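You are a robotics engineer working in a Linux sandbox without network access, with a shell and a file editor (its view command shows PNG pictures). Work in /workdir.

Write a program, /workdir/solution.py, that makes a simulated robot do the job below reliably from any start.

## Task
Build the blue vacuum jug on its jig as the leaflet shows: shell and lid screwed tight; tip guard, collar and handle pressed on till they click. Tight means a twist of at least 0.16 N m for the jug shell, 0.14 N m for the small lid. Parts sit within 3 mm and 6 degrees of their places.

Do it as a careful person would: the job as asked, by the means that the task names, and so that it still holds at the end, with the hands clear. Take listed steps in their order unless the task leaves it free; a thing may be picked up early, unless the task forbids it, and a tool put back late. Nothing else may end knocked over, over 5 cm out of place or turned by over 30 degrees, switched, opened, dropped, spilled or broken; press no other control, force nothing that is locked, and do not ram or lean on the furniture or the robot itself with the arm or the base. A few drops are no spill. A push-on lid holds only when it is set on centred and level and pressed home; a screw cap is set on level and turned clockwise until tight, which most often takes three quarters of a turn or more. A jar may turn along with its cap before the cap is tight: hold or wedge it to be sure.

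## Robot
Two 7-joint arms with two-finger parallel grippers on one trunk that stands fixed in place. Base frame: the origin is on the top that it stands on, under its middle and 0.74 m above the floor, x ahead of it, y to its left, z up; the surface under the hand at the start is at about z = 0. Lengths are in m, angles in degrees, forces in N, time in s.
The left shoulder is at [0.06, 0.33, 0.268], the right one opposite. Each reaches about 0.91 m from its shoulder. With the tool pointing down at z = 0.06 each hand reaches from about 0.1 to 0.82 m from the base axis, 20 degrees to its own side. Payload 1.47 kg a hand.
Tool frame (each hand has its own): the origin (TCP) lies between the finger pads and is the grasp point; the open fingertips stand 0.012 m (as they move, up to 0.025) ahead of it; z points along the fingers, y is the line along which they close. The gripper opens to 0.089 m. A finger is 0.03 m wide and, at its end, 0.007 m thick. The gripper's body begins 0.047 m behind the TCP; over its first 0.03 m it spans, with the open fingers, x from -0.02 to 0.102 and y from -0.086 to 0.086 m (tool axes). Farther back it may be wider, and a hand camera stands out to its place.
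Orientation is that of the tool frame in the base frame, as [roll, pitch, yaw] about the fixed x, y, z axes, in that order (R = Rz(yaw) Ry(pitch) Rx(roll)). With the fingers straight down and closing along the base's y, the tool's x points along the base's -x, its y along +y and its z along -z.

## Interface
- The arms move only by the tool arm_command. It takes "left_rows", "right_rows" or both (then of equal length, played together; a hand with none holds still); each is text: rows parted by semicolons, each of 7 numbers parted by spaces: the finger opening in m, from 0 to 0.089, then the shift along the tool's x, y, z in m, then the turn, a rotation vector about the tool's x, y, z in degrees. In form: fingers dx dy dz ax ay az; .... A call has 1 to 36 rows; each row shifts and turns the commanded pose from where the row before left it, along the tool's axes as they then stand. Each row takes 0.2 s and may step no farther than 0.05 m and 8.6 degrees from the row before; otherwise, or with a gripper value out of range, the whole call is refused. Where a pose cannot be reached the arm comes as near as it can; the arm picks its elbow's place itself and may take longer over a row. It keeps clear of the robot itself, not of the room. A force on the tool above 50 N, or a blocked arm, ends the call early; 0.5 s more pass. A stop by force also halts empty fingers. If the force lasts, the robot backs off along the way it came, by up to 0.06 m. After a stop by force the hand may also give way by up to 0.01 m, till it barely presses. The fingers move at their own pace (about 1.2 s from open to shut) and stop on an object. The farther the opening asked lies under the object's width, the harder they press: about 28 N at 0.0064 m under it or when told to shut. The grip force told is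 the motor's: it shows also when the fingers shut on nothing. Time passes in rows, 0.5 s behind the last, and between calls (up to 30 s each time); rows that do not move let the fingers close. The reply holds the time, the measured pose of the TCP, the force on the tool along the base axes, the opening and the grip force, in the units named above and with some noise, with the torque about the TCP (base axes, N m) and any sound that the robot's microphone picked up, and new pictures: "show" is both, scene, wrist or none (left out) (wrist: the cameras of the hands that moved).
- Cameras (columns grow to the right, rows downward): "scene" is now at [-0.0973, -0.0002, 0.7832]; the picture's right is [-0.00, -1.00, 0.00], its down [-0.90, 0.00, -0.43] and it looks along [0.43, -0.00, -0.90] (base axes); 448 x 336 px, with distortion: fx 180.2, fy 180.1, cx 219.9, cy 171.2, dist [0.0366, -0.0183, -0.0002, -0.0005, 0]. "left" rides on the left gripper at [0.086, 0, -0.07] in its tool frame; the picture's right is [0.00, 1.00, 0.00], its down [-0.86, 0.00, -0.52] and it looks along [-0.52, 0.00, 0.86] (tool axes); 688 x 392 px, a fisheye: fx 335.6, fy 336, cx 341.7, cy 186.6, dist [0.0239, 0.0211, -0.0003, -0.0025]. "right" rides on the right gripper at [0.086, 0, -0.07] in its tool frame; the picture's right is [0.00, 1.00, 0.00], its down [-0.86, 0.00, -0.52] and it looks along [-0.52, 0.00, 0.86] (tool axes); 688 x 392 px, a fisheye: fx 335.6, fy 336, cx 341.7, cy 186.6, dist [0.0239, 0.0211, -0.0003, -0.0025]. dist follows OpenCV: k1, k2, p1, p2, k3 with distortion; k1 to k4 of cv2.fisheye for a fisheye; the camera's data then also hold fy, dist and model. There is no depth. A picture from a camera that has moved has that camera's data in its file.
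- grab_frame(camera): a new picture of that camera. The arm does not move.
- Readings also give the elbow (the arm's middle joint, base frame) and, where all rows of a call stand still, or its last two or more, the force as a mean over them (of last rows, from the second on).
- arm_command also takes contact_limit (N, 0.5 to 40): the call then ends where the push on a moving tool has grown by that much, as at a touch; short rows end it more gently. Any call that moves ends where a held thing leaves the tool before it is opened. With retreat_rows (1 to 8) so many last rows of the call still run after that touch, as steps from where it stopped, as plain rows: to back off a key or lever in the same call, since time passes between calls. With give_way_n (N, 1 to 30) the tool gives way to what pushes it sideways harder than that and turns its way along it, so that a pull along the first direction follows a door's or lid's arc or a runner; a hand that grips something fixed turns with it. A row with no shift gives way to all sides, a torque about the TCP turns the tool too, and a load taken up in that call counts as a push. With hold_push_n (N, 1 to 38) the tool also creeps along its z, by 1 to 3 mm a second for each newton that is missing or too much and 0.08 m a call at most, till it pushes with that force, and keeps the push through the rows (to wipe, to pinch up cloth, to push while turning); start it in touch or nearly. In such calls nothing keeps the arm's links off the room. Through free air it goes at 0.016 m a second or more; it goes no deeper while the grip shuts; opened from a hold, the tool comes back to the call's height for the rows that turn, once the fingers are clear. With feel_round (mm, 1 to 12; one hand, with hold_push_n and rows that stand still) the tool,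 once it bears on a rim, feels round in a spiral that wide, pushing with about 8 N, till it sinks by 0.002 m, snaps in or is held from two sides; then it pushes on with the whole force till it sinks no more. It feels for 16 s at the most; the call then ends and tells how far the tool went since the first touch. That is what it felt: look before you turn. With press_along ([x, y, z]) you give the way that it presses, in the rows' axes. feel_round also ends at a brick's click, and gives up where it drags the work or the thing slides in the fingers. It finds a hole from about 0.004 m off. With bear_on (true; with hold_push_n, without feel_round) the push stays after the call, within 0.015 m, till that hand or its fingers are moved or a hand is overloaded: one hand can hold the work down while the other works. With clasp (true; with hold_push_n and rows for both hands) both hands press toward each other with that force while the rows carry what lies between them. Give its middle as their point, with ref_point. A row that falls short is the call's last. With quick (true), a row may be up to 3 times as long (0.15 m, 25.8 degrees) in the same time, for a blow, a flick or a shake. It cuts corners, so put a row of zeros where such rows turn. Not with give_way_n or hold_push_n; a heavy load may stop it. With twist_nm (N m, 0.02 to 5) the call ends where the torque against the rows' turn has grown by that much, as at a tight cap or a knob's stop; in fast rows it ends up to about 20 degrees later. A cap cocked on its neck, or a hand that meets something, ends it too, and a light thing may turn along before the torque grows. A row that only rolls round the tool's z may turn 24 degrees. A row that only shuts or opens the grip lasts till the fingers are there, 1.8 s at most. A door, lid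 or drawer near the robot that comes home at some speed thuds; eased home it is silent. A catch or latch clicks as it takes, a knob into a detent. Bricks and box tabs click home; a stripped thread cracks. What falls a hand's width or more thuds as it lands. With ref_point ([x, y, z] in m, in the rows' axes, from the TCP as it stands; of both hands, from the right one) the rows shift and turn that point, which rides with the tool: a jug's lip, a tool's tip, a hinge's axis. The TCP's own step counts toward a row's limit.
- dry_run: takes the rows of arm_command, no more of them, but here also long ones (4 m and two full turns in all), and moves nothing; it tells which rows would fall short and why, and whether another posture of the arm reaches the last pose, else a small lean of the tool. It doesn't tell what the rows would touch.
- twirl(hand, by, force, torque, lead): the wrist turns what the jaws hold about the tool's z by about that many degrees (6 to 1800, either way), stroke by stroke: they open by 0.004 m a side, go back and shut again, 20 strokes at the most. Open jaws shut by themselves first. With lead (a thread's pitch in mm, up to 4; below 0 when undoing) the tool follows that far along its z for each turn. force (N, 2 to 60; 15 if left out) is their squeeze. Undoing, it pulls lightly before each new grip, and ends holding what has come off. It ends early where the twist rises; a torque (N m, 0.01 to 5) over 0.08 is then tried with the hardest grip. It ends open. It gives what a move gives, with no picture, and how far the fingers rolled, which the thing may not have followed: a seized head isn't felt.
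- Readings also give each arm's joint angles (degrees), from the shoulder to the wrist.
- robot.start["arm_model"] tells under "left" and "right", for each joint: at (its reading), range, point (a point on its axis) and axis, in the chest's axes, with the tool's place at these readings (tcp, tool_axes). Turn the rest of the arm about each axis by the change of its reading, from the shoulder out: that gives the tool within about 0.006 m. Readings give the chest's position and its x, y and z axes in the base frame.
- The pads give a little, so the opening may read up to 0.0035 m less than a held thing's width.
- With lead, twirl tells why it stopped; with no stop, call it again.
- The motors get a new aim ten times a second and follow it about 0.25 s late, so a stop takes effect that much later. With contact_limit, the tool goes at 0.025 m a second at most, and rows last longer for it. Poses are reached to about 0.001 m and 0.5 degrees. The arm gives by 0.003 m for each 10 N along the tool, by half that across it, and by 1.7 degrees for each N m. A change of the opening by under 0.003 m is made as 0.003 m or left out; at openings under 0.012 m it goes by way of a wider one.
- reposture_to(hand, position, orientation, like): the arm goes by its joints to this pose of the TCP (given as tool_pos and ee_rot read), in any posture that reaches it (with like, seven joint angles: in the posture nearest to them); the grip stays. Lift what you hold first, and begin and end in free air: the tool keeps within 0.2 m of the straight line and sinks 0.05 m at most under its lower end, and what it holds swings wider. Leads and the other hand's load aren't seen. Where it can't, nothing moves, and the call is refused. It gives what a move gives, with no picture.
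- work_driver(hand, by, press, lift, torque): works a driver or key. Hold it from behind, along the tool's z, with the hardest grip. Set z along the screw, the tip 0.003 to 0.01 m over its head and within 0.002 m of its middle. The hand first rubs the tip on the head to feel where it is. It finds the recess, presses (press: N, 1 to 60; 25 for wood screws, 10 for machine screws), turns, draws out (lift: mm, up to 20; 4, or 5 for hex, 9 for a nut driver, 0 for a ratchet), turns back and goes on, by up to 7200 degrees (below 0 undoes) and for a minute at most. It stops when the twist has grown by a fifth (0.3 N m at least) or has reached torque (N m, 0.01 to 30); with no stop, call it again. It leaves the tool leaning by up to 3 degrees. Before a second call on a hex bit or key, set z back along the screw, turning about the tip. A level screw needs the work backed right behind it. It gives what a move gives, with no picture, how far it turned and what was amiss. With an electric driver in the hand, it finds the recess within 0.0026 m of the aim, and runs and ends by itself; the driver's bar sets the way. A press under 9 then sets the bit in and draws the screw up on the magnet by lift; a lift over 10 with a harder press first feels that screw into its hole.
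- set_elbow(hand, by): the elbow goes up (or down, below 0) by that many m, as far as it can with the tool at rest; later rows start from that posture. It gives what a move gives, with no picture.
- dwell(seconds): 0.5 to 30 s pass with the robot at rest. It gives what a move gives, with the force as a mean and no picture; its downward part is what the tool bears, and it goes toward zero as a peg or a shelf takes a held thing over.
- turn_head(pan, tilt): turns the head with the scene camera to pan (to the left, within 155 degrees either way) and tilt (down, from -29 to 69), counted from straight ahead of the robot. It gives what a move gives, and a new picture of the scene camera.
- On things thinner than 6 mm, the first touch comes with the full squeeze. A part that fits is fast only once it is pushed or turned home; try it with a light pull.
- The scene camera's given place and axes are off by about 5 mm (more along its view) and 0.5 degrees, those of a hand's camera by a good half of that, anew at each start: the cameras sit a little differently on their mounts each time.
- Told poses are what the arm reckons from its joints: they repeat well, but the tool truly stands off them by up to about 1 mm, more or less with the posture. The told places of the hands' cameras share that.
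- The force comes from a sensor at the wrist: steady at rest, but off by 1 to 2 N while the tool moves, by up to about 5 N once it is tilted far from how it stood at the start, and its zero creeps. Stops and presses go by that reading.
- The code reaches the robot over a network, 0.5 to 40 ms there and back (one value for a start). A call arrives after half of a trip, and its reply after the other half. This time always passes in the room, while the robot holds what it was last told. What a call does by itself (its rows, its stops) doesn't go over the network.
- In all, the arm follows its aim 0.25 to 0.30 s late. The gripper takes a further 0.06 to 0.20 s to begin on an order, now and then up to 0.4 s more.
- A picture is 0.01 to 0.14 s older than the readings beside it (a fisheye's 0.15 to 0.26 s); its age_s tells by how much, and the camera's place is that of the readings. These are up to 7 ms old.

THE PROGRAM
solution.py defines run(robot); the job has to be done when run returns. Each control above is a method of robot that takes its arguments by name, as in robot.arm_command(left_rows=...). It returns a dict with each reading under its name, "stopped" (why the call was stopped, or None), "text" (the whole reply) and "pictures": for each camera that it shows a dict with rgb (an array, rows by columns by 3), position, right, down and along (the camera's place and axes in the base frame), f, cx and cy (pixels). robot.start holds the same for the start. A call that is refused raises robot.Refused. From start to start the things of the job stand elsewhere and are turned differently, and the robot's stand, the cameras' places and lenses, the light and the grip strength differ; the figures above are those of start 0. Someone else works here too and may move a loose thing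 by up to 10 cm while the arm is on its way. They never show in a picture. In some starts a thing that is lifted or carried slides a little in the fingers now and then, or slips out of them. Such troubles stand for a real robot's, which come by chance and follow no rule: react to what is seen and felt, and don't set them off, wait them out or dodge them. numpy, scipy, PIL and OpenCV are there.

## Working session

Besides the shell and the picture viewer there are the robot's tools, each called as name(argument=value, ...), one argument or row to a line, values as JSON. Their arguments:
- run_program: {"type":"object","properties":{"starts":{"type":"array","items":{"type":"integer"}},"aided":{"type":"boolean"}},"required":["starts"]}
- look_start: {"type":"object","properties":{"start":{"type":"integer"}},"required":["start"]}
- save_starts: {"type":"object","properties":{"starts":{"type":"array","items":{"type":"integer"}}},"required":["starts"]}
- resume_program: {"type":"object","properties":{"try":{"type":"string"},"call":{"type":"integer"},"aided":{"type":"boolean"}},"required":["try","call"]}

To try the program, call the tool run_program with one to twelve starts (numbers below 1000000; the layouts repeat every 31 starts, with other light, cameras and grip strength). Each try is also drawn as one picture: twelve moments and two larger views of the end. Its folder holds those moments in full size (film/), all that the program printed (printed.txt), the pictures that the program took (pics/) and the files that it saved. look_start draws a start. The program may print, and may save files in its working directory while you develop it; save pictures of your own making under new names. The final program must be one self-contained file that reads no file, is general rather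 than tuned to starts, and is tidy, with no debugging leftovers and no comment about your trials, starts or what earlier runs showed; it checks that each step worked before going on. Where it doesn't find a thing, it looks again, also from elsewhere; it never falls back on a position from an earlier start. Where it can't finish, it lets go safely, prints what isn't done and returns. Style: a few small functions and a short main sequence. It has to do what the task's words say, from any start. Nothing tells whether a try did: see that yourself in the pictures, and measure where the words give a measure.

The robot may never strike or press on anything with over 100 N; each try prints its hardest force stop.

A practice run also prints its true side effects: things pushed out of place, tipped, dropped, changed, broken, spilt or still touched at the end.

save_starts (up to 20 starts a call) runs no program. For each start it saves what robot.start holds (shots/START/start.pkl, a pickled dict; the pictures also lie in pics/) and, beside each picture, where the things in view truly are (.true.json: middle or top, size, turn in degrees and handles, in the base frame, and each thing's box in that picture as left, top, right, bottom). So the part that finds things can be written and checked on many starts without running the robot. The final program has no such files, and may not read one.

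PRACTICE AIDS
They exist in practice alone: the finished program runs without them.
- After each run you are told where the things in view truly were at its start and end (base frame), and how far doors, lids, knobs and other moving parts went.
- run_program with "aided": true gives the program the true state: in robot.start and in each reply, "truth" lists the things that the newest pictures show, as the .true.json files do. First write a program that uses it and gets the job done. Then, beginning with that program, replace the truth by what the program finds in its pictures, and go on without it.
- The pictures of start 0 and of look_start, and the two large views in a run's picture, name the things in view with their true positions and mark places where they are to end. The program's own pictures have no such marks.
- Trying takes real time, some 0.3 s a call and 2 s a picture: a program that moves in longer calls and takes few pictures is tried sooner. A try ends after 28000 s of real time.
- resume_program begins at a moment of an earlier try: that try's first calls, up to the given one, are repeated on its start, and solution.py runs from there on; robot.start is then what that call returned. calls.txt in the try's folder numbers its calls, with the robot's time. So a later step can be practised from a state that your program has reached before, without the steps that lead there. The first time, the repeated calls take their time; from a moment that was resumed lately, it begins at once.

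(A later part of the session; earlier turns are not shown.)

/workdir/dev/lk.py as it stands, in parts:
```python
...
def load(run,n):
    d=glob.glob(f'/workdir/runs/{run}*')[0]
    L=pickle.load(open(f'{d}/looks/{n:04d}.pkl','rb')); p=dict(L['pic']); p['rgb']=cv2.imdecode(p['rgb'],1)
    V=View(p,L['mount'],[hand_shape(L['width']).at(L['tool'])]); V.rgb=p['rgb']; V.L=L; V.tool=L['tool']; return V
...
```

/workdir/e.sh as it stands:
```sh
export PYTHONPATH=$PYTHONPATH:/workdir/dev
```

```bash
cd /workdir && cat src/2_parts.py && cat src/4_arms.py
```

```text
# ---------------------------------------------------------------- the things on the bench

def smooth(*corners):
    """A rounded run of a section through the given (radius, height) corners."""
    radii, heights = np.array(corners, float).T
    steps = np.linspace(heights[0], heights[-1], int((heights[-1] - heights[0]) / 2))
    return list(zip(PchipInterpolator(heights, radii)(steps), steps))


def tube(inner, outer, height):
    section = [(inner, 0), (outer, 0), (outer, height), (inner, height)]
    return Shape(section, rims=section[1:])


def oblong(x0, x1, half, z):
    return [(x1, -half, z), (x0, -half, z), (x0, half, z), (x1, half, z), (x1, -half, z)]


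def bend(radius, y):
    """A line along the handle, from its upper end round its corner to its lower end."""
    corner = [(x - 7, y, z + 94) for x, z, _ in circle(radius, 0, 24)[6:13]]
    return [(27.2, y, 94 + radius), *corner, (-7 - radius, y, 15.3)]


def lying(height, tilt):
    return Pose([0, 0, height * MM], turn("y", tilt))


@dataclass(eq=False)
class Thing:
    """What a thing looks like. A tint is the log colour from above less the bench's, as brightness, blue and green;
    `sheen` widens it. `tumbled` lists other ways to rest than upright, each with its tint. `plain` is the least share
    of its edges that a picture of it shows, and `likely` the likeness that ends a hunt for it."""
    name: str
    shape: Shape
    tint: tuple
    sheen: float = 1.0
    tumbled: tuple = ()
    headings: range = range(1)
    plain: float = 0.55
    likely: float = 0.34
    reversible: bool = False

    @property
    def span(self):
        """How high it may stand, any way up."""
        return max(self.shape.height, min(2 * self.shape.radius, 0.09))

    def middle(self, pose):
        return pose.apply(self.shape.middle)

    def least(self, pose):
        return self.plain * (0.73 if pose.tilt > 45 else 1)

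    def settled(self, pose):
        """The plainest pose that looks like the given one: level and on the bench where it nearly is."""
        middle = self.middle(pose)
        if len(self.headings) == 1:
            axis = pose.R[:, 2] * (-1 if self.reversible and pose.tilt > 90 else 1)
            pose = Pose(R=turn("z", heading(axis)) @ turn("y", math.degrees(math.acos(axis[2]))))
        R = turn("z", pose.yaw) if pose.tilt < 3 else pose.R
        if middle[2] < self.shape.depth(R) + 2.5 * MM:
            middle[2] = self.shape.depth(R)
        return Pose(middle - R @ self.shape.middle, R)

    def solid(self, pose):
        if self is LEAFLET:
            return polyhedron(pose, [(-0.866, 0, 0.5, 0.004), (1, 0, 0, 0.2), (0, 1, 0, 0.217), (0, -1, 0, 0.217),
                                     (0, 0, 1, 0.27)])
        return self.shape.at(pose)


ANY_WAY, NEARLY = range(0, 360, 5), range(-9, 10, 3)
LEAFLET = Thing("leaflet", Shape(
    lines=[[(153, -210, 265), (0, -210, 0), (0, 210, 0), (153, 210, 265)]]), (0.3, 0.2, 0.03), sheen=2,
    headings=range(-12, 13, 4))
JIG = Thing("jig", Shape(
    blocks=[[(-60, 60), (-60, 60), (0, 12)], [(-12, 12), (-82, 82), (0, 3)]],
    lines=[oblong(-60, 60, 60, 12)] + [[(y, x, z) for x, y, z in oblong(s * 82.3, s * 62, 12, 3)[:4]]
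                                       for s in (-1, 1)]),
    (0.62, 0.39, 0.02), headings=range(-40, 41, 5))
CUP = Thing("cup", Shape(
    [(7, 0), (40.7, 0), (40.7, 33), (36.5, 33), (36.5, 12), (7, 12)],
    rims=[(40.7, 0), (40.7, 33), (36.5, 33)]), (-0.57, 0.44, 0), sheen=2, plain=0.5)
STAND = Thing("handle stand", Shape(
    blocks=[[(-37, 37), (-20, 20), (0, 4)], [(9.5, 23.4), (-7.8, 7.8), (0, 103)]],
    lines=[oblong(-36.8, 36.8, 20, 4)] + [[(x, y, 10), (x, y, 103)] for x in (9.5, 23.4) for y in (-7.8, 7.8)]),
    (-0.38, 0.36, -0.01), sheen=1.5, headings=ANY_WAY)
CAP = Thing("base cap", Shape(
    [(0, 0), (18, 0), (18, 7), (38, 7), (38, 0), (44, 0), (44, 12), (39.5, 12), (39.5, 20), (37.2, 20), (37.2, 10),
     (0, 10)], rims=[(44, 12), (39.5, 20.1), (37.2, 20.1), (37.2, 10.3), (42, 0), (38, 0), (18, 0), (13, 0)]),
    (0.29, 0.47, -0.05))
GUARD = Thing("tip guard", tube(4.8, 7.45, 11.1), (-0.36, -0.39, -0.28), sheen=3, plain=0.3, reversible=True)
CUSHION = Thing("cushion", tube(7.9, 18.1, 11.7), (-0.49, 0.35, -0.01), reversible=True)
LINER = Thing("liner", Shape(
    [(0, 0), (3.5, 0), (3.5, 8), *smooth((24, 8), (29, 14), (34, 23), (34.8, 30), (34.8, 68), (31.8, 86), (26.2, 100),
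                                         (19.2, 111)), (19.2, 135.8), (15.3, 135.8), (15.3, 100), (0, 100)],
    rims=[(19.2, 135.8), (15.3, 135.8)]),
    (-0.45, 0.54, -0.11), sheen=1.5, likely=0.18,
    tumbled=((lying(35.5, 92), (0.12, 0.41, -0.04)), (lying(26.5, 75.2), (0.12, 0.41, -0.04))))
GASKET = Thing("gasket", Shape(
    [(19.2, 0), (22.2, 0), (22.2, 11), (14.6, 11), (14.6, 8.5), (19.2, 8.5)],
    rims=[(19.2, 0), (22.2, 0), (22.2, 11), (14.6, 11)]), (0.07, 0.22, 0))
SHELL = Thing("shell", Shape(
    [(42, 0), *smooth((44, 0), (44.2, 30), (43.4, 60), (41.2, 85), (36.8, 104), (30.3, 120.7)),
     (25.2, 120.7), (25.2, 136.4), (22.5, 136.4), (22.5, 117), (33, 104), (40, 60)],
    rims=[(44, 0), (41.8, 0), (30.3, 120.7), (25.2, 136.4), (22.5, 136.4)]),
    (-0.31, 0.77, 0.02), sheen=2, likely=0.2, tumbled=((lying(47.7, 93.6), (0.52, 0.69, 0.04)),))
RING = Thing("trim ring", Shape(
    [(26.3, 0), (31, 0), (31, 4.3), (26.3, 4.3)], rims=[(26.3, 4.3), (31, 4.3)]),
    (0.14, 0.07, -0.01), reversible=True)
COLLAR = Thing("collar", Shape(
    [(26, 0), (30.6, 0), (29.7, 8), (29.7, 35), (22.5, 35), (22.5, 14), (15.5, 14), (15.5, 11), (26, 11)],
    rims=[(30.6, 0.2), (29.7, 35), (22.5, 35), (26, 0)],
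    blocks=[[(-44, -28), (-7.8, 7.8), (12, 25)], [(20, 38), (-7, 7), (27, 36)]],
    lines=[[(25.4, -15.5, 35), (43.9, 0, 35.6), (25.4, 15.5, 35)], oblong(-44, -30, 7.9, 25.1)[:4],
           oblong(-40.7, -32.5, 4.1, 25.1)]), (-0.14, 0.38, -0.05), headings=ANY_WAY)
HANDLE = Thing("handle", Shape(
    blocks=[[(-16, 27), (-6.5, 6.5), (105.5, 114)], [(-26, -19), (-6.5, 6.5), (15, 106)],
            [(16, 23.5), (-4, 4), (94, 104)]],
    lines=[[(27.3, y, 110.8), (-7.8, y, 110.8), (-19.5, y, 105.9), (-24.4, y, 94.2), (-24.4, y, 16)]
           for y in (-7.45, 7.45)] + [[(x, -6, z), (x, 6, z)] for x, z in ((27.3, 114.1), (-26.3, 16))],
    flank=[bend(19.9, y) + bend(12.1, y)[::-1] + bend(19.9, y)[:1] for y in (-6.6, 6.6)]
    + [[(16, y, 105), (16, y, 95), (24, y, 95), (24, y, 105)] for y in (-4, 4)]),
    (-0.38, 0.36, -0.01), headings=ANY_WAY, likely=0.27)
STRAINER = Thing("strainer", Shape(
    [(0, 0), (13, 0), (14, 40), (21.2, 40), (21.2, 42), (12.5, 42), (12, 2), (0, 2)],
    rims=[(13, 0), (21.2, 42), (12.5, 42)]), (-0.3, -0.4, 0.17), sheen=4)
LID = Thing("lid", Shape(
    [(0, 0), (21, 0), (21, 13), (30.1, 13), (30.1, 25), (0, 25)], rims=[(30.1, 14.5), (30.1, 25.1), (20, 0)],
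    blocks=[[(-44, 3), (-7, 7), (25, 27)], [(-44, -30), (-7, 7), (27, 31)]],
    lines=[[(-40, -7, 31.3), (3.7, -7, 27), (3.7, 7, 27), (-40, 7, 31.3)], [(-44.3, -3, 31.3), (-44.3, 3, 31.3)]]),
    (0.67, 0.57, 0.02), headings=ANY_WAY)
ON_STAND = Pose([-3.8 * MM, 0, 0])
HOLDERS = {LINER: (CUP, Pose(4.5 * MM * UP)), HANDLE: (STAND, ON_STAND)}

# ---------------------------------------------------------------- arms

CAMERA = Pose([0.086, 0, -0.07], turn("y", -31) @ turn("z", 90))
COLUMN = Shape([(0, 0), (68, 0), (80, 35), (80, 100), (62, 135), (62, 320), (0, 320)], rims=[(62, 320)])
GIRTH = np.array([(0, -0.034, 0, 0.018), (0, 0.034, 0, 0.018)])  # the robot keeps these balls off its columns too
PADS = 18
LONGEST_LEG = np.array([50, 50, 50, 50, 30, 30, 70])
BENDING = 0.25 * MM
POSTURES = np.array([[-0.7 * swing, -10, swing, 130, 0, 55, 0] for swing in (0, -30, 30, -60, 60)], float)


def finger_reach(opening):
    """How far the fingertips stand ahead of the TCP; the jaws swing on 55 mm links."""
    return math.sqrt(0.055 ** 2 - (opening / 2 - 0.009) ** 2) - 0.030


def hand_balls(opening):
    """Balls (x, y, z, radius; tool frame) that cover the hand, those of the pads first."""
    tip, half = finger_reach(opening), opening / 2
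    balls = [(x, s * (half + r), tip - back, r) for s in (-1, 1) for x in (-0.011, 0, 0.011)
             for back, r in ((0.004, 0.004), (0.016, 0.006), (0.030, 0.007))]
    for s in (-1, 1):
        balls += [(0, s * (half + 0.014), tip - 0.047, 0.014), (0, s * (half + 0.030), tip - 0.070, 0.013)]
        balls += [(x, s * 0.042, -0.059, 0.013) for x in (-0.015, 0.015)]
        balls += [(0, s * 0.022, z, 0.034) for z in (-0.080, -0.120)]
    balls += [(-0.04, 0, -0.098, 0.026), (0.055, 0, -0.105, 0.015), (0.088, 0, -0.080, 0.024)]
    balls += [(0, 0, z, 0.046) for z in (-0.170, -0.215, -0.255)]
    return np.array(balls)


def gap(balls, pose, solids):
    """The least gap between the solids and balls that ride with the pose."""
    return min((solid(pose.apply(balls[:, :3])) - balls[:, 3]).min() for solid in solids)


def lifted(tool, height):
    """The tool raised by that much. Near an arm's column, which bulges, it is drawn outward too."""
    away = (tool.p - [0.06, math.copysign(0.33, tool.p[1]), 0]) * [1, 1, 0]
    return tool.shifted(height * (UP + away / norm(away) * np.clip((0.15 - norm(away)) / 0.09, 0, 0.5)))


def hand_shape(opening):
    """The fingers and the hand's body, as far as they stand in the camera's way."""
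    tip, half = finger_reach(opening) / MM, opening / 2 / MM
    finger = [(16, half + 0.5, half + 9, tip - 45, tip + 1), (13, half + 4, half + 18, tip - 60, tip - 7),
              (17, max(half - 14, 0), half + 42, -75, tip - 42), (36, 0, 57, -150, -45)]
    return Shape(blocks=[[(-x, x), sorted((s * inner, s * outer)), (back, front)]
                         for x, inner, outer, back, front in finger for s in (-1, 1)])


@dataclass
class Load:
    """A part in the hand, how it is held and its pose in the tool frame. `cost` tells how awkward the grip is, `rest`
    is how the part can be set down from it, and `swing` how far it may swing (radians)."""
    part: Thing
    hold: "Hold"
    pose: Pose
    cost: float = 0.0
    rest: Pose = field(default_factory=Pose)
    sighting: Sighting = None
    swing: float = 0.0

    @property
    def balls(self):
        points = np.vstack(self.part.shape.hulls)
        points = self.pose.apply(points[np.linspace(0, len(points) - 1, 60).astype(int)])
        return np.column_stack([points, 2 * MM + self.swing * norm(points)])


class Chain:
    """Kinematics of one arm, for many postures at a time (joint angles in degrees)."""

    def __init__(self, model, chest):
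        self.zero, self.range = np.array(model["at"]), np.array(model["range"])
        self.points = np.array(model["point"] + [model["tcp"]]) + chest
        self.axes = np.array(model["axis"]) / norm(model["axis"])[:, None]
        self.tool = np.array(model["tool_axes"]).T

    def forward(self, q):
        """Tool places and axes, and the joints' places and axes."""
        R, p = np.tile(np.eye(3), (len(q), 1, 1)), np.tile(self.points[0], (len(q), 1))
        places, axes = [], []
        for i, angle in enumerate(np.radians(q - self.zero).T[..., None, None]):
            places.append(p)
            axes.append(R @ self.axes[i])
            cross = np.cross(np.eye(3), self.axes[i])
            R = R @ (np.eye(3) + np.sin(angle) * cross + (1 - np.cos(angle)) * (cross @ cross))
            p = p + R @ (self.points[i + 1] - self.points[i])
        return p, R @ self.tool, np.stack(places, 1), np.stack(axes, 1)

    def solve(self, poses, seeds, steps=25):
        """Postures near the seeds that reach the poses, and which of them do. Joint 3 stays as seeded."""
        goal_p, goal_R = np.array([g.p for g in poses]), np.array([g.R for g in poses])
        q = np.array(seeds, float)
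        for _ in range(steps):
            p, R, places, axes = self.forward(q)
            error = np.hstack([goal_p - p, 0.3 * Rotation.from_matrix(goal_R @ R.transpose(0, 2, 1)).as_rotvec()])
            J = np.concatenate([np.cross(axes, p[:, None] - places), 0.3 * axes], 2)
            J[:, 2] = 0
            step = (J @ np.linalg.solve(J.transpose(0, 2, 1) @ J + 1e-4 * np.eye(6), error[..., None]))[..., 0]
            q += np.degrees(step) * np.minimum(1, 0.6 / (abs(step).max(1, keepdims=True) + 1e-9))
            q[:, ::2] = wrap(q[:, ::2])
        return q, (norm(error) < 0.5 * MM) & (self.slack(q) > 1)

    def slack(self, q):
        return np.minimum(q - self.range[:, 0], self.range[:, 1] - q).min(1)

    def balls(self, q, hand):
        """Centres of balls that cover hand, wrist, forearm, elbow and upper arm, and their radii."""
        p, R, places, axes = self.forward(q)
        shoulder, elbow, wrist = places[:, 1], places[:, 3], places[:, 4]
        along = np.sign(((elbow - wrist) * axes[:, 4]).sum(1, keepdims=True)) * axes[:, 4]
        links = [wrist + k * along for k in (0, 0.08, 0.16, 0.24)]
        links += [elbow + k * axes[:, 3] for k in (-0.07, 0, 0.07)]
        links += [shoulder + k * (places[:, 2] - shoulder) for k in (0.65, 0.35)]
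        centres = np.concatenate([p[:, None] + hand[:, :3] @ R.transpose(0, 2, 1), np.stack(links, 1)], 1)
        return centres, np.append(hand[:, 3], [0.062] * len(links))


class Arm:
    """One arm: its readings, its camera, straight moves of the tool and planned moves by the joints."""

    def __init__(self, cell, side):
        self.cell, self.side = cell, side
        self.chain = Chain(cell.robot.start["arm_model"][side], cell.robot.start["chest position"])
        self.shoulder = self.chain.points[0]
        self.outward = 1 if side == "left" else -1
        self.opening = OPEN
        self.aimed = self.pose
        self.mount = Pose()
        self.load = None
        self.refused = np.full((1, 7), 999.0)

    def reading(self, name):
        return self.cell.readings[f"{self.side}_{name}"]

    @property
    def pose(self):
        return Pose(self.reading("tool_pos"), turn("xyz", self.reading("ee_rot")))

    @property
    def joints(self):
        return np.array(self.reading("joint angles"))

    @property
    def wound(self):
        """How far the wrist is turned clockwise from the middle of its range."""
        return -self.outward * self.joints[6]

    @property
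    def width(self):
        return self.reading("grip_width")

    @property
    def force(self):
        return np.array(self.reading("force"))

    @property
    def load_pose(self):
        return self.pose @ self.load.pose

    def rows(self, poses):
        """One row for each of the poses. Rows count from the commanded pose, `aimed`."""
        steps = [a.inverse() @ b for a, b in zip([self.aimed, *poses], poses)]
        rows = [(self.opening, *step.p, *Rotation.from_matrix(step.R).as_rotvec(degrees=True)) for step in steps]
        return {f"{self.side}_rows": "; ".join(" ".join(f"{value:.6f}" for value in row) for row in rows)}

    def can_follow(self, poses):
        """Whether the robot would let the tool go on through the poses. If not, this posture is shunned from now on."""
        short = "fall short" in self.cell.robot.dry_run(**self.rows(poses))["text"]
        if short:
            self.refused = np.vstack([self.refused, self.joints])
        return not short

    def follow(self, poses, **options):
        """Lead the tool through the poses."""
        reply = self.cell.call("arm_command", **self.rows(poses), **options)
        way, self.aimed = poses[-1].p - self.aimed.p, poses[-1]
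        if "on the row's line" in reply["text"]:
            self.aimed = self.aimed.shifted(way * (way @ (self.pose.p - self.aimed.p)) / max(way @ way, 1e-12))
        elif "hold_push_n" in options and not reply["stopped"]:
            self.aimed = Pose(self.pose.p, self.aimed.R)
        elif reply["stopped"] or norm(self.pose.p - self.aimed.p) > 0.005 + MM * norm(self.force):
            self.aimed = self.pose
            why = reply["stopped"] or "it fell short"
            if "twist_nm" not in options or "left the tool" in why or "its limit" in why:
                self.halt(why)
        return reply

    def halt(self, why):
        """The arm runs on a little after a stop, and further rows count from where it comes to rest."""
        self.cell.call("dwell", seconds=0.5)
        self.aimed = self.pose
        raise Trouble(f"the {self.side} hand did not get there ({why})")

    def wait(self, rows=1, **options):
        return self.follow([self.aimed] * rows, **options)

    def fingers(self, opening):
        self.opening = float(np.clip(opening, 0, OPEN))
        self.wait(2)

    def move(self, goal, step=0.02, **options):
        """Move the tool along a straight line; tells whether a touch ended the move."""
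        now = self.aimed
        by = np.append(goal.p - now.p, Rotation.from_matrix(goal.R @ now.R.T).as_rotvec(degrees=True))
        count = int(np.clip(math.ceil(max(norm(by[:3]) / step, norm(by[3:]) / 6)), 1, 36))
        return bool(self.follow([nudged(now, by * (k + 1) / count) for k in range(count)], **options)["stopped"])

    def rise(self, height, step=0.02, **options):
        return self.move(self.aimed.shifted(height * UP), step, **options)

    def ease(self):
        """Take back a push that was held through a call."""
        self.wait(8, hold_push_n=1, give_way_n=1)

    def press(self, force, done):
        """Bear down step by step, up to that force or till `done(how far the tool has sunk)`, then ease off.
        The arm bends outward under the push, so its aim is led inward against that."""
        start, slack = self.pose.p, self.force
        inward = (self.shoulder - start) * [1, 1, 0] / norm((self.shoulder - start)[:2])
        while (self.force - slack)[2] < force and not done(start[2] - self.pose.p[2]):
            aside = (start - self.pose.p + BENDING * (self.force - slack)) * [0.7, 0.7, 0]
            depth = np.clip((force - (self.force - slack)[2]) * BENDING, MM, 2 * MM)
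            self.move(self.aimed.shifted(aside + depth * (0.4 * inward - UP)))
        self.move(Pose([*start[:2], self.pose.p[2] + 0.5 * MM], self.aimed.R), step=0.003)

    def twist(self, about, degrees, rate=6, **options):
        """Turn the tool clockwise about the vertical through a point; tells whether a torque ended the turn."""
        count = math.ceil(abs(degrees) / rate)
        poses = [self.aimed.spun(-degrees * (k + 1) / count, about) for k in range(count)]
        return bool(self.follow(poses, **options)["stopped"])

    def settle(self, goal, point=(0, 0, 0)):
        """Move to the goal, and correct what the arm's sag and coarse steps leave over at a point of the tool frame."""
        self.move(goal)
        miss = goal.apply(point) - self.pose.apply(point)
        if abs(miss).max() > 0.65 * MM:
            self.move(goal.shifted(miss.round(3) * (abs(miss) > 0.65 * MM)))

    def grasp(self, load, pose):
        """Shut the fingers on a part that lies at `pose`; they centre it between them."""
        self.fingers(load.hold.width - load.hold.squeeze)
        beside = self.pose.inverse().apply((pose @ load.pose.inverse()).p) * [1, 0, 1]
        self.load = replace(load, pose=load.pose.shifted(beside))
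        self.check_grip()

    def holds(self):
        """Whether the fingers stand and press as they should on the part that they took."""
        if not self.load:
            return False
        if self.reading("gripper_force") < 1:
            self.wait(3)
        hold = self.load.hold
        return -min(0.0035, 0.8 * hold.squeeze) < self.width - hold.width < 0.003 and self.reading("gripper_force") > 1

    def check_grip(self):
        if not self.holds():
            raise Trouble(f"the fingers stand at {self.width / MM:.1f} mm, not at {self.load.hold.width / MM:.1f}")

    def release(self):
        self.cell.last[self.load.part] = self.load_pose
        opening, self.load = self.load.hold.width + 0.009, None
        self.fingers(opening)

    def withdraw(self):
        """Draw the hand back along its fingers, or upward where there is no room behind it."""
        goals = [self.aimed.backed(back).shifted(up * UP) for back, up in ((0.057, 0), (0.04, 0.04), (0, 0.057))]
        goal = goals[np.argmax(np.minimum(self.room_at(goals, self.cell.solids([self.cell.in_work])), 0.002))]
        self.move(self.aimed.shifted(0.2 * (goal.p - self.aimed.p)), step=0.004)
        self.move(goal)

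    def look(self, blinds=()):
        picture = self.wait(show="wrist")["pictures"][self.side]
        return View(picture, self.mount, [hand_shape(self.width).at(self.pose), *blinds])

    def room(self, q, solids, opening=None, load=None):
        """For each posture, the least gap to the solids, the bench and the robot itself."""
        hand = hand_balls(self.width if opening is None else opening)
        bare = len(hand)
        hand = np.vstack([hand, (load or self.load).balls]) if load or self.load else hand
        centres, radii = self.chain.balls(q, np.vstack([GIRTH, hand]))
        column = COLUMN.distance(centres[:, :len(hand) + 4] - self.shoulder * [1, 1, 0]) - radii[:len(hand) + 4]
        centres, radii = centres[:, 2:], radii[2:]
        gaps = np.min([solid(centres) for solid in solids], 0) - radii
        above = (centres[..., 2] - radii)[:, :bare]
        above[:, :PADS] += np.where(above[:, :PADS] > -2 * MM, 1, 0)
        other = self.cell.other(self)
        others, other_radii = other.chain.balls(other.joints[None], hand_balls(OPEN)[PADS:])
        between = (norm(centres[:, PADS:, None] - others[0]) - radii[PADS:, None] - other_radii).min((1, 2))
        beside = (cylinder(Pose(other.shoulder), 0.085, -0.3, 0.05)(centres) - radii).min(1)
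        return np.min([gaps.min(1), above.min(1), column.min(1), between - 0.03, beside - 0.01], 0)

    def room_at(self, poses, solids):
        """The room that the arm would have at each of the poses, going there from its present posture."""
        q, good = self.chain.solve(poses, [self.joints] * len(poses))
        return np.where(good, self.room(q, solids), -1)

    def allowed(self, q):
        """Which postures are neither folded far back nor like one that the robot has refused."""
        return (q[:, 1] > -60) & (abs(q[:, None, :6] - self.refused[:, :6]).max(2).min(1) > 5)

    def options(self, ways, solids, opening=None, load=None):
        """Rank the postures in which the arm can go each way (a list of tool poses) without a touch.

        Returns (cost, index of the way, posture at its first pose), the cheapest first."""
        index = np.repeat(np.arange(len(ways)), len(POSTURES))
        wrists = np.array([way[0].p - 0.25 * way[0].R[:, 2] for way in ways])[index] - self.shoulder
        q = np.tile(POSTURES, (len(ways), 1))
        q[:, 0] -= self.outward * np.degrees(np.arctan2(wrists[:, 1], wrists[:, 0]))
        cost, first = abs(q[:, 2]) / 60, None
        for k in range(len(ways[0])):
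            before = q
            q, good = self.chain.solve([ways[i][k] for i in index], q, steps=12 if k else 35)
            room = self.room(q, solids, opening, load)
            good &= (room > 0.002) & self.allowed(q) & ((k == 0) | (abs(q - before).max(1) < 70))
            cost = cost + np.maximum(0, 1 - room / 0.025) ** 2 * 8 + np.maximum(0, 1 - self.chain.slack(q) / 25) * 2
            cost = cost + np.maximum(0, 1 - q[:, 3] / 60) * 4 + np.maximum(0, -45 - q[:, 1]) / 5 + abs(q[:, 6]) / 200
            first = (first if k else q)[good]
            q, cost, index = q[good], cost[good], index[good]
            if not len(q):
                return []
        return [(cost[i], index[i], first[i]) for i in np.argsort(cost)]

    def route(self, goal, solids, swing=0.2):
        """The postures of a clear way from the present one to `goal`, a low one with a load; empty if there is none."""
        ends, solids = np.array([self.joints, goal]), [*solids, lambda points: points[..., 2]]
        shifts = [(x, y, z) for z in (0.05, 0.12, 0.22)
                  for x, y in ((0, 0), (0.07, 0), (-0.07, 0), (0, 0.07), (0, -0.07))]
        poses = [Pose(p + by, R) for p, R in zip(*self.chain.forward(ends)[:2]) for by in shifts]
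        vias, good = self.chain.solve(poses, np.repeat(ends, len(shifts), 0), steps=15)
        rests = [[pan, lift - 25, 0, 115 - lift, 0, 65 + 2 * lift, ends[:, 6].mean()]
                 for pan in (0, 30, 60) for lift in (-5, 10)]
        nodes = np.vstack([ends, vias[good], rests])
        load = self.load and replace(self.load, swing=swing)
        gaps = self.room(nodes, solids, load=load)
        usable = (gaps > 0.015) & self.allowed(nodes) | (np.arange(len(nodes)) < 2)
        nodes, gaps = nodes[usable], np.minimum(0.02, gaps[usable] - 0.003)
        heights = self.chain.forward(nodes)[0][:, 2] * bool(load)
        lengths = norm((nodes[:, None] - nodes) * [1, 1, 1, 1, 0.4, 0.6, 0.2]) + 25 + 400 * heights
        clear = set()
        while True:
            total, before = dijkstra(lengths, indices=0, return_predecessors=True)
            if total[1] > 1e4:
                return []
            path = [1]
            while path[0]:
                path.insert(0, before[path[0]])
            for a, b in set(zip(path, path[1:])) - clear:
                t = np.linspace(0, 1, 5 + int(abs(nodes[a] - nodes[b]).max() / 2))
                along = np.clip(np.minimum(t, 1 - t) * lengths[a, b] / 60 - 0.3, 0, 1)
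                wanted = along * 0.02 + (1 - along) * np.where(t < 0.5, gaps[a], gaps[b])
                if (self.room(nodes[a] + np.outer(t, nodes[b] - nodes[a]), solids, load=load) >= wanted).all():
                    clear.add((a, b))
                else:
                    lengths[a, b] = 1e5
            if clear.issuperset(zip(path, path[1:])):
                return list(nodes[path])

    def travel(self, goal, solids):
        """Go by the joints to the posture `goal`, in legs too short to stray far; tells whether it got there."""
        path = self.route(goal, solids) or self.route(goal, solids, swing=0.05)
        legs = [np.linspace(a, b, 2 + int(abs((b - a) / LONGEST_LEG).max()))[1:] for a, b in zip(path, path[1:])]
        for q in itertools.chain(*legs):
            pose = Pose(*(part[0] for part in self.chain.forward(q[None])[:2]))
            try:
                reply = self.cell.call("reposture_to", hand=self.side, position=pose.p.tolist(), like=q.tolist(),
                                       orientation=Rotation.from_matrix(pose.R).as_euler("xyz", degrees=True).tolist())
            except self.cell.robot.Refused:
                self.refused = np.vstack([self.refused, q])
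                return False
            self.aimed = pose
            if reply["stopped"]:
                self.halt(reply["stopped"])
        return bool(path)

    def go(self, ways, skip=()):
        """Go to the first pose of the best of the ways that can be reached; returns that way, or None."""
        for _, index, q in self.options(ways, self.cell.solids(skip))[:8]:
            if self.travel(q, self.cell.solids()):
                return ways[index]
        return None
```

```bash
cd /workdir && . ./e.sh && cat dev/lk.py | head -40; python - <<'E'
import pickle,glob
for r,ns in (('073_start311',(643,663,673)),('073_start319',(665,687,756,782)),('073_start300',None),('073_start312',None)):
    fs=sorted(glob.glob(f'runs/{r}/looks/*.pkl'))
    for f in fs:
        n=int(f[-8:-4]); d=pickle.load(open(f,'rb'))
        if (ns and n in ns) or (not ns and d['by']=='line_up' and d['load'][0]=='strainer'):
            print(r,n,d['by'],d['tool'].p.round(4))
            for k,t in d['truth'].items():
                if abs(t['centre'][0]-.27)<.08 and t['centre'][2]>.015: print('   ',k,t['centre'],t['tilt'],t['yaw'],t.get('size'))
E
```

```text
"""view the looks saved by the harness"""
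import sys,pickle,glob,os
sys.path.insert(0,'/workdir/dev')
import jug
from jug import *
import base
np.set_printoptions(precision=4,suppress=True,linewidth=170)
ALL={t.name:t for t in [*SEARCH_ORDER,HANDLE]}
def load(run,n):
    d=glob.glob(f'/workdir/runs/{run}*')[0]
    L=pickle.load(open(f'{d}/looks/{n:04d}.pkl','rb')); p=dict(L['pic']); p['rgb']=cv2.imdecode(p['rgb'],1)
    V=View(p,L['mount'],[hand_shape(L['width']).at(L['tool'])]); V.rgb=p['rgb']; V.L=L; V.tool=L['tool']; return V
def overlay(V,shape,pose,n=450,pad=1.15,gain=1.3,dots=True):
    pts,nr=V.trace(*V.outline(shape,pose)[:2]); allp=V.project(pose.apply(shape.edges(pose.inverse().apply(V.pose.p))[0]))
    lo,hi=allp.min(0),allp.max(0); m=(lo+hi)/2; s=n/((hi-lo).max()*pad+6)
    im=cv2.warpAffine(V.rgb,np.array([[s,0,n/2-s*m[0]],[0,s,n/2-s*m[1]]]),(n,n),flags=cv2.INTER_CUBIC); im=(255*(im/255.)**(1/gain)).astype(np.uint8)
    if len(pts) and dots:
        o=V.match(pts,nr,1.5)
        for p,k in zip((pts-m)*s+n/2,o): cv2.circle(im,(int(round(p[0])),int(round(p[1]))),1,(0,255,0) if abs(k)<1 else (255,0,255),-1)
    return im
def show(ims,n=3,f='m1'): base.save(f'/workdir/{f}.png',base.grid(ims,n))
def tpose(V,name,th):
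    t=V.L['truth'][name]; return Pose(np.array(t['centre'])-th.shape.height/2*UP)
def masked(run,n):
    V=load(run,n); W={ALL[k]:v for k,v in V.L['where'].items()}; built=[ALL[k] for k in V.L.get('built',[])]
    class A:
        width=V.L['width']; pose=V.tool
        def look(s,b): V.blinds+=b; return V
    c=Cell.__new__(Cell); c.where=W; c.built=built
    c.arms=[type('X',(),dict(shoulder=np.array([0.06,s,0.268]))) for s in (.33,-.33)]
    return c.masked_look(A()),c
def looks(run,a,b): return [n for n in sorted(int(f[:4]) for f in os.listdir(glob.glob(f'/workdir/runs/{run}*')[0]+'/looks')) if a<n<=b]
def full(V,shape=None,pose=None,s=0.6):
    im=(V.rgb*(0.45+0.55*V.free[...,None])).astype(np.uint8).copy()
    if shape is not None:
        pts,nr=V.trace(*V.outline(shape,pose)[:2])
        if len(pts):
            for p,k in zip(pts,V.match(pts,nr,1.5)): cv2.circle(im,(int(round(p[0])),int(round(p[1]))),0,(0,255,0) if abs(k)<1 else (255,0,255),-1)
    return cv2.resize(im,None,fx=s,fy=s,interpolation=cv2.INTER_AREA)
073_start311 643 inspect [0.2773 0.1583 0.2615]
    small base cap [0.28, 0.11, 0.022] 0 86.0 [0.087, 0.087, 0.02]
    rubber cushion [0.28, 0.11, 0.028] 0 -4.0 [0.036, 0.036, 0.012]
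    glass liner [0.281, 0.109, 0.094] 0 13.0 [0.07, 0.07, 0.136]
    neck gasket [0.28, 0.109, 0.159] 0 -158.0 [0.044, 0.044, 0.011]
    trim ring [0.28, 0.11, 0.146] 0 -65.0 [0.061, 0.061, 0.005]
    jug shell [0.28, 0.11, 0.092] 0 -90.0 [0.088, 0.088, 0.136]
    spout collar [0.28, 0.111, 0.167] 0 -88.0 [0.086, 0.06, 0.035]
    jug handle [0.278, 0.168, 0.132] 0 -88.0 [0.054, 0.015, 0.099]
073_start311 663 line_up [0.2803 0.1088 0.2603]
    small base cap [0.28, 0.11, 0.022] 0 86.0 [0.087, 0.087, 0.02]
    rubber cushion [0.28, 0.11, 0.028] 0 -4.0 [0.036, 0.036, 0.012]
    glass liner [0.281, 0.109, 0.094] 0 13.0 [0.07, 0.07, 0.136]
    neck gasket [0.28, 0.109, 0.159] 0 -158.0 [0.044, 0.044, 0.011]
    trim ring [0.28, 0.11, 0.146] 0 -65.0 [0.061, 0.061, 0.005]
    short strainer [0.281, 0.109, 0.221] 0 56.0 [0.042, 0.042, 0.042]
    jug shell [0.28, 0.11, 0.092] 0 -90.0 [0.088, 0.088, 0.136]
    spout collar [0.28, 0.111, 0.167] 0 -88.0 [0.086, 0.06, 0.035]
    jug handle [0.278, 0.168, 0.132] 0 -88.0 [0.054, 0.015, 0.099]
073_start311 673 inspect [0.2781 0.1118 0.2457]
    small base cap [0.226, 0.249, 0.041] 59 73.0 [0.087, 0.087, 0.02]
    rubber cushion [0.226, 0.254, 0.044] 59 -6.0 [0.036, 0.036, 0.012]
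    glass liner [0.23, 0.311, 0.077] 60 7.0 [0.07, 0.07, 0.136]
    neck gasket [0.234, 0.367, 0.111] 59 -173.0 [0.044, 0.044, 0.011]
    trim ring [0.233, 0.356, 0.104] 59 -59.0 [0.061, 0.061, 0.005]
    short strainer [0.247, 0.023, 0.017] 79 143.0 [0.042, 0.042, 0.042]
    jug shell [0.23, 0.309, 0.077] 59 -98.0 [0.088, 0.088, 0.136]
    spout collar [0.235, 0.373, 0.115] 59 -94.0 [0.086, 0.06, 0.035]
    jug handle [0.235, 0.372, 0.048] 59 -94.0 [0.054, 0.015, 0.099]
073_start319 665 inspect [0.2803 0.0588 0.2628]
    small base cap [0.28, 0.01, 0.022] 0 145.0 [0.087, 0.087, 0.02]
    rubber cushion [0.28, 0.01, 0.028] 0 -95.0 [0.036, 0.036, 0.012]
    glass liner [0.279, 0.011, 0.094] 0 17.0 [0.07, 0.07, 0.136]
    neck gasket [0.279, 0.01, 0.159] 0 172.0 [0.044, 0.044, 0.011]
    trim ring [0.28, 0.01, 0.146] 0 -160.0 [0.061, 0.061, 0.005]
    jug shell [0.28, 0.01, 0.092] 0 -31.0 [0.088, 0.088, 0.136]
    spout collar [0.28, 0.011, 0.167] 0 -90.0 [0.086, 0.06, 0.035]
    jug handle [0.28, 0.068, 0.132] 0 -90.0 [0.054, 0.015, 0.099]
    small lid [0.193, -0.187, 0.016] 0 77.0 [0.073, 0.059, 0.032]
073_start319 687 line_up [0.2803 0.0098 0.2606]
    small base cap [0.28, 0.01, 0.022] 0 145.0 [0.087, 0.087, 0.02]
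    rubber cushion [0.28, 0.01, 0.028] 0 -95.0 [0.036, 0.036, 0.012]
    glass liner [0.279, 0.011, 0.094] 0 17.0 [0.07, 0.07, 0.136]
    neck gasket [0.279, 0.01, 0.159] 0 172.0 [0.044, 0.044, 0.011]
    trim ring [0.28, 0.01, 0.146] 0 -160.0 [0.061, 0.061, 0.005]
    short strainer [0.281, 0.01, 0.221] 0 -107.0 [0.042, 0.042, 0.042]
    jug shell [0.28, 0.01, 0.092] 0 -31.0 [0.088, 0.088, 0.136]
    spout collar [0.28, 0.011, 0.167] 0 -90.0 [0.086, 0.06, 0.035]
    jug handle [0.28, 0.068, 0.132] 0 -90.0 [0.054, 0.015, 0.099]
    small lid [0.193, -0.187, 0.016] 0 77.0 [0.073, 0.059, 0.032]
073_start319 756 put_down [0.4799 0.4102 0.12  ]
    small base cap [0.299, -0.02, 0.03] 0 147.0 [0.087, 0.087, 0.02]
    rubber cushion [0.299, -0.02, 0.036] 0 -93.0 [0.036, 0.036, 0.012]
    glass liner [0.298, -0.02, 0.102] 0 18.0 [0.07, 0.07, 0.136]
    neck gasket [0.298, -0.02, 0.167] 0 173.0 [0.044, 0.044, 0.011]
    trim ring [0.298, -0.02, 0.154] 0 -160.0 [0.061, 0.061, 0.005]
    jug shell [0.299, -0.02, 0.1] 0 -29.0 [0.088, 0.088, 0.136]
    spout collar [0.299, -0.02, 0.175] 0 -89.0 [0.086, 0.06, 0.035]
    jug handle [0.298, 0.037, 0.14] 0 -89.0 [0.054, 0.015, 0.099]
    small lid [0.193, -0.187, 0.016] 0 77.0 [0.073, 0.059, 0.032]
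073_start319 782 line_up [0.2799 0.0096 0.2613]
    small base cap [0.299, -0.02, 0.03] 0 147.0 [0.087, 0.087, 0.02]
    rubber cushion [0.299, -0.02, 0.036] 0 -93.0 [0.036, 0.036, 0.012]
    glass liner [0.298, -0.02, 0.102] 0 18.0 [0.07, 0.07, 0.136]
    neck gasket [0.298, -0.02, 0.167] 0 173.0 [0.044, 0.044, 0.011]
    trim ring [0.298, -0.02, 0.154] 0 -160.0 [0.061, 0.061, 0.005]
    short strainer [0.281, 0.01, 0.222] 0 -106.0 [0.042, 0.042, 0.042]
    jug shell [0.299, -0.02, 0.1] 0 -29.0 [0.088, 0.088, 0.136]
    spout collar [0.299, -0.02, 0.175] 0 -89.0 [0.086, 0.06, 0.035]
    jug handle [0.298, 0.037, 0.14] 0 -89.0 [0.054, 0.015, 0.099]
    small lid [0.193, -0.187, 0.016] 0 77.0 [0.073, 0.059, 0.032]
073_start300 499 line_up [0.2797 0.1111 0.2609]
    small base cap [0.28, 0.11, 0.022] 0 -154.0 [0.087, 0.087, 0.02]
    rubber cushion [0.279, 0.11, 0.028] 0 -128.0 [0.036, 0.036, 0.012]
    glass liner [0.279, 0.11, 0.094] 0 -154.0 [0.07, 0.07, 0.136]
    neck gasket [0.279, 0.11, 0.159] 0 15.0 [0.044, 0.044, 0.011]
    trim ring [0.28, 0.11, 0.146] 0 -130.0 [0.061, 0.061, 0.005]
    short strainer [0.28, 0.111, 0.221] 0 -62.0 [0.042, 0.042, 0.042]
    jug shell [0.28, 0.11, 0.092] 0 151.0 [0.088, 0.088, 0.136]
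    spout collar [0.28, 0.111, 0.167] 0 -89.0 [0.086, 0.06, 0.035]
    jug handle [0.279, 0.168, 0.132] 0 -89.0 [0.054, 0.015, 0.099]
073_start312 593 line_up [0.2294 0.0082 0.261 ]
    small base cap [0.23, 0.01, 0.022] 0 85.0 [0.087, 0.087, 0.02]
    rubber cushion [0.23, 0.01, 0.028] 0 175.0 [0.036, 0.036, 0.012]
    glass liner [0.229, 0.009, 0.094] 0 61.0 [0.07, 0.07, 0.136]
    neck gasket [0.23, 0.01, 0.159] 0 60.0 [0.044, 0.044, 0.011]
    trim ring [0.23, 0.01, 0.146] 0 -12.0 [0.061, 0.061, 0.005]
    short strainer [0.23, 0.008, 0.222] 0 134.0 [0.042, 0.042, 0.042]
    jug shell [0.23, 0.01, 0.092] 0 -132.0 [0.088, 0.088, 0.136]
    spout collar [0.23, 0.011, 0.167] 0 -90.0 [0.086, 0.06, 0.035]
    jug handle [0.23, 0.068, 0.132] 0 -90.0 [0.054, 0.015, 0.099]
    small lid [0.291, -0.289, 0.016] 0 -62.0 [0.073, 0.059, 0.032]
```

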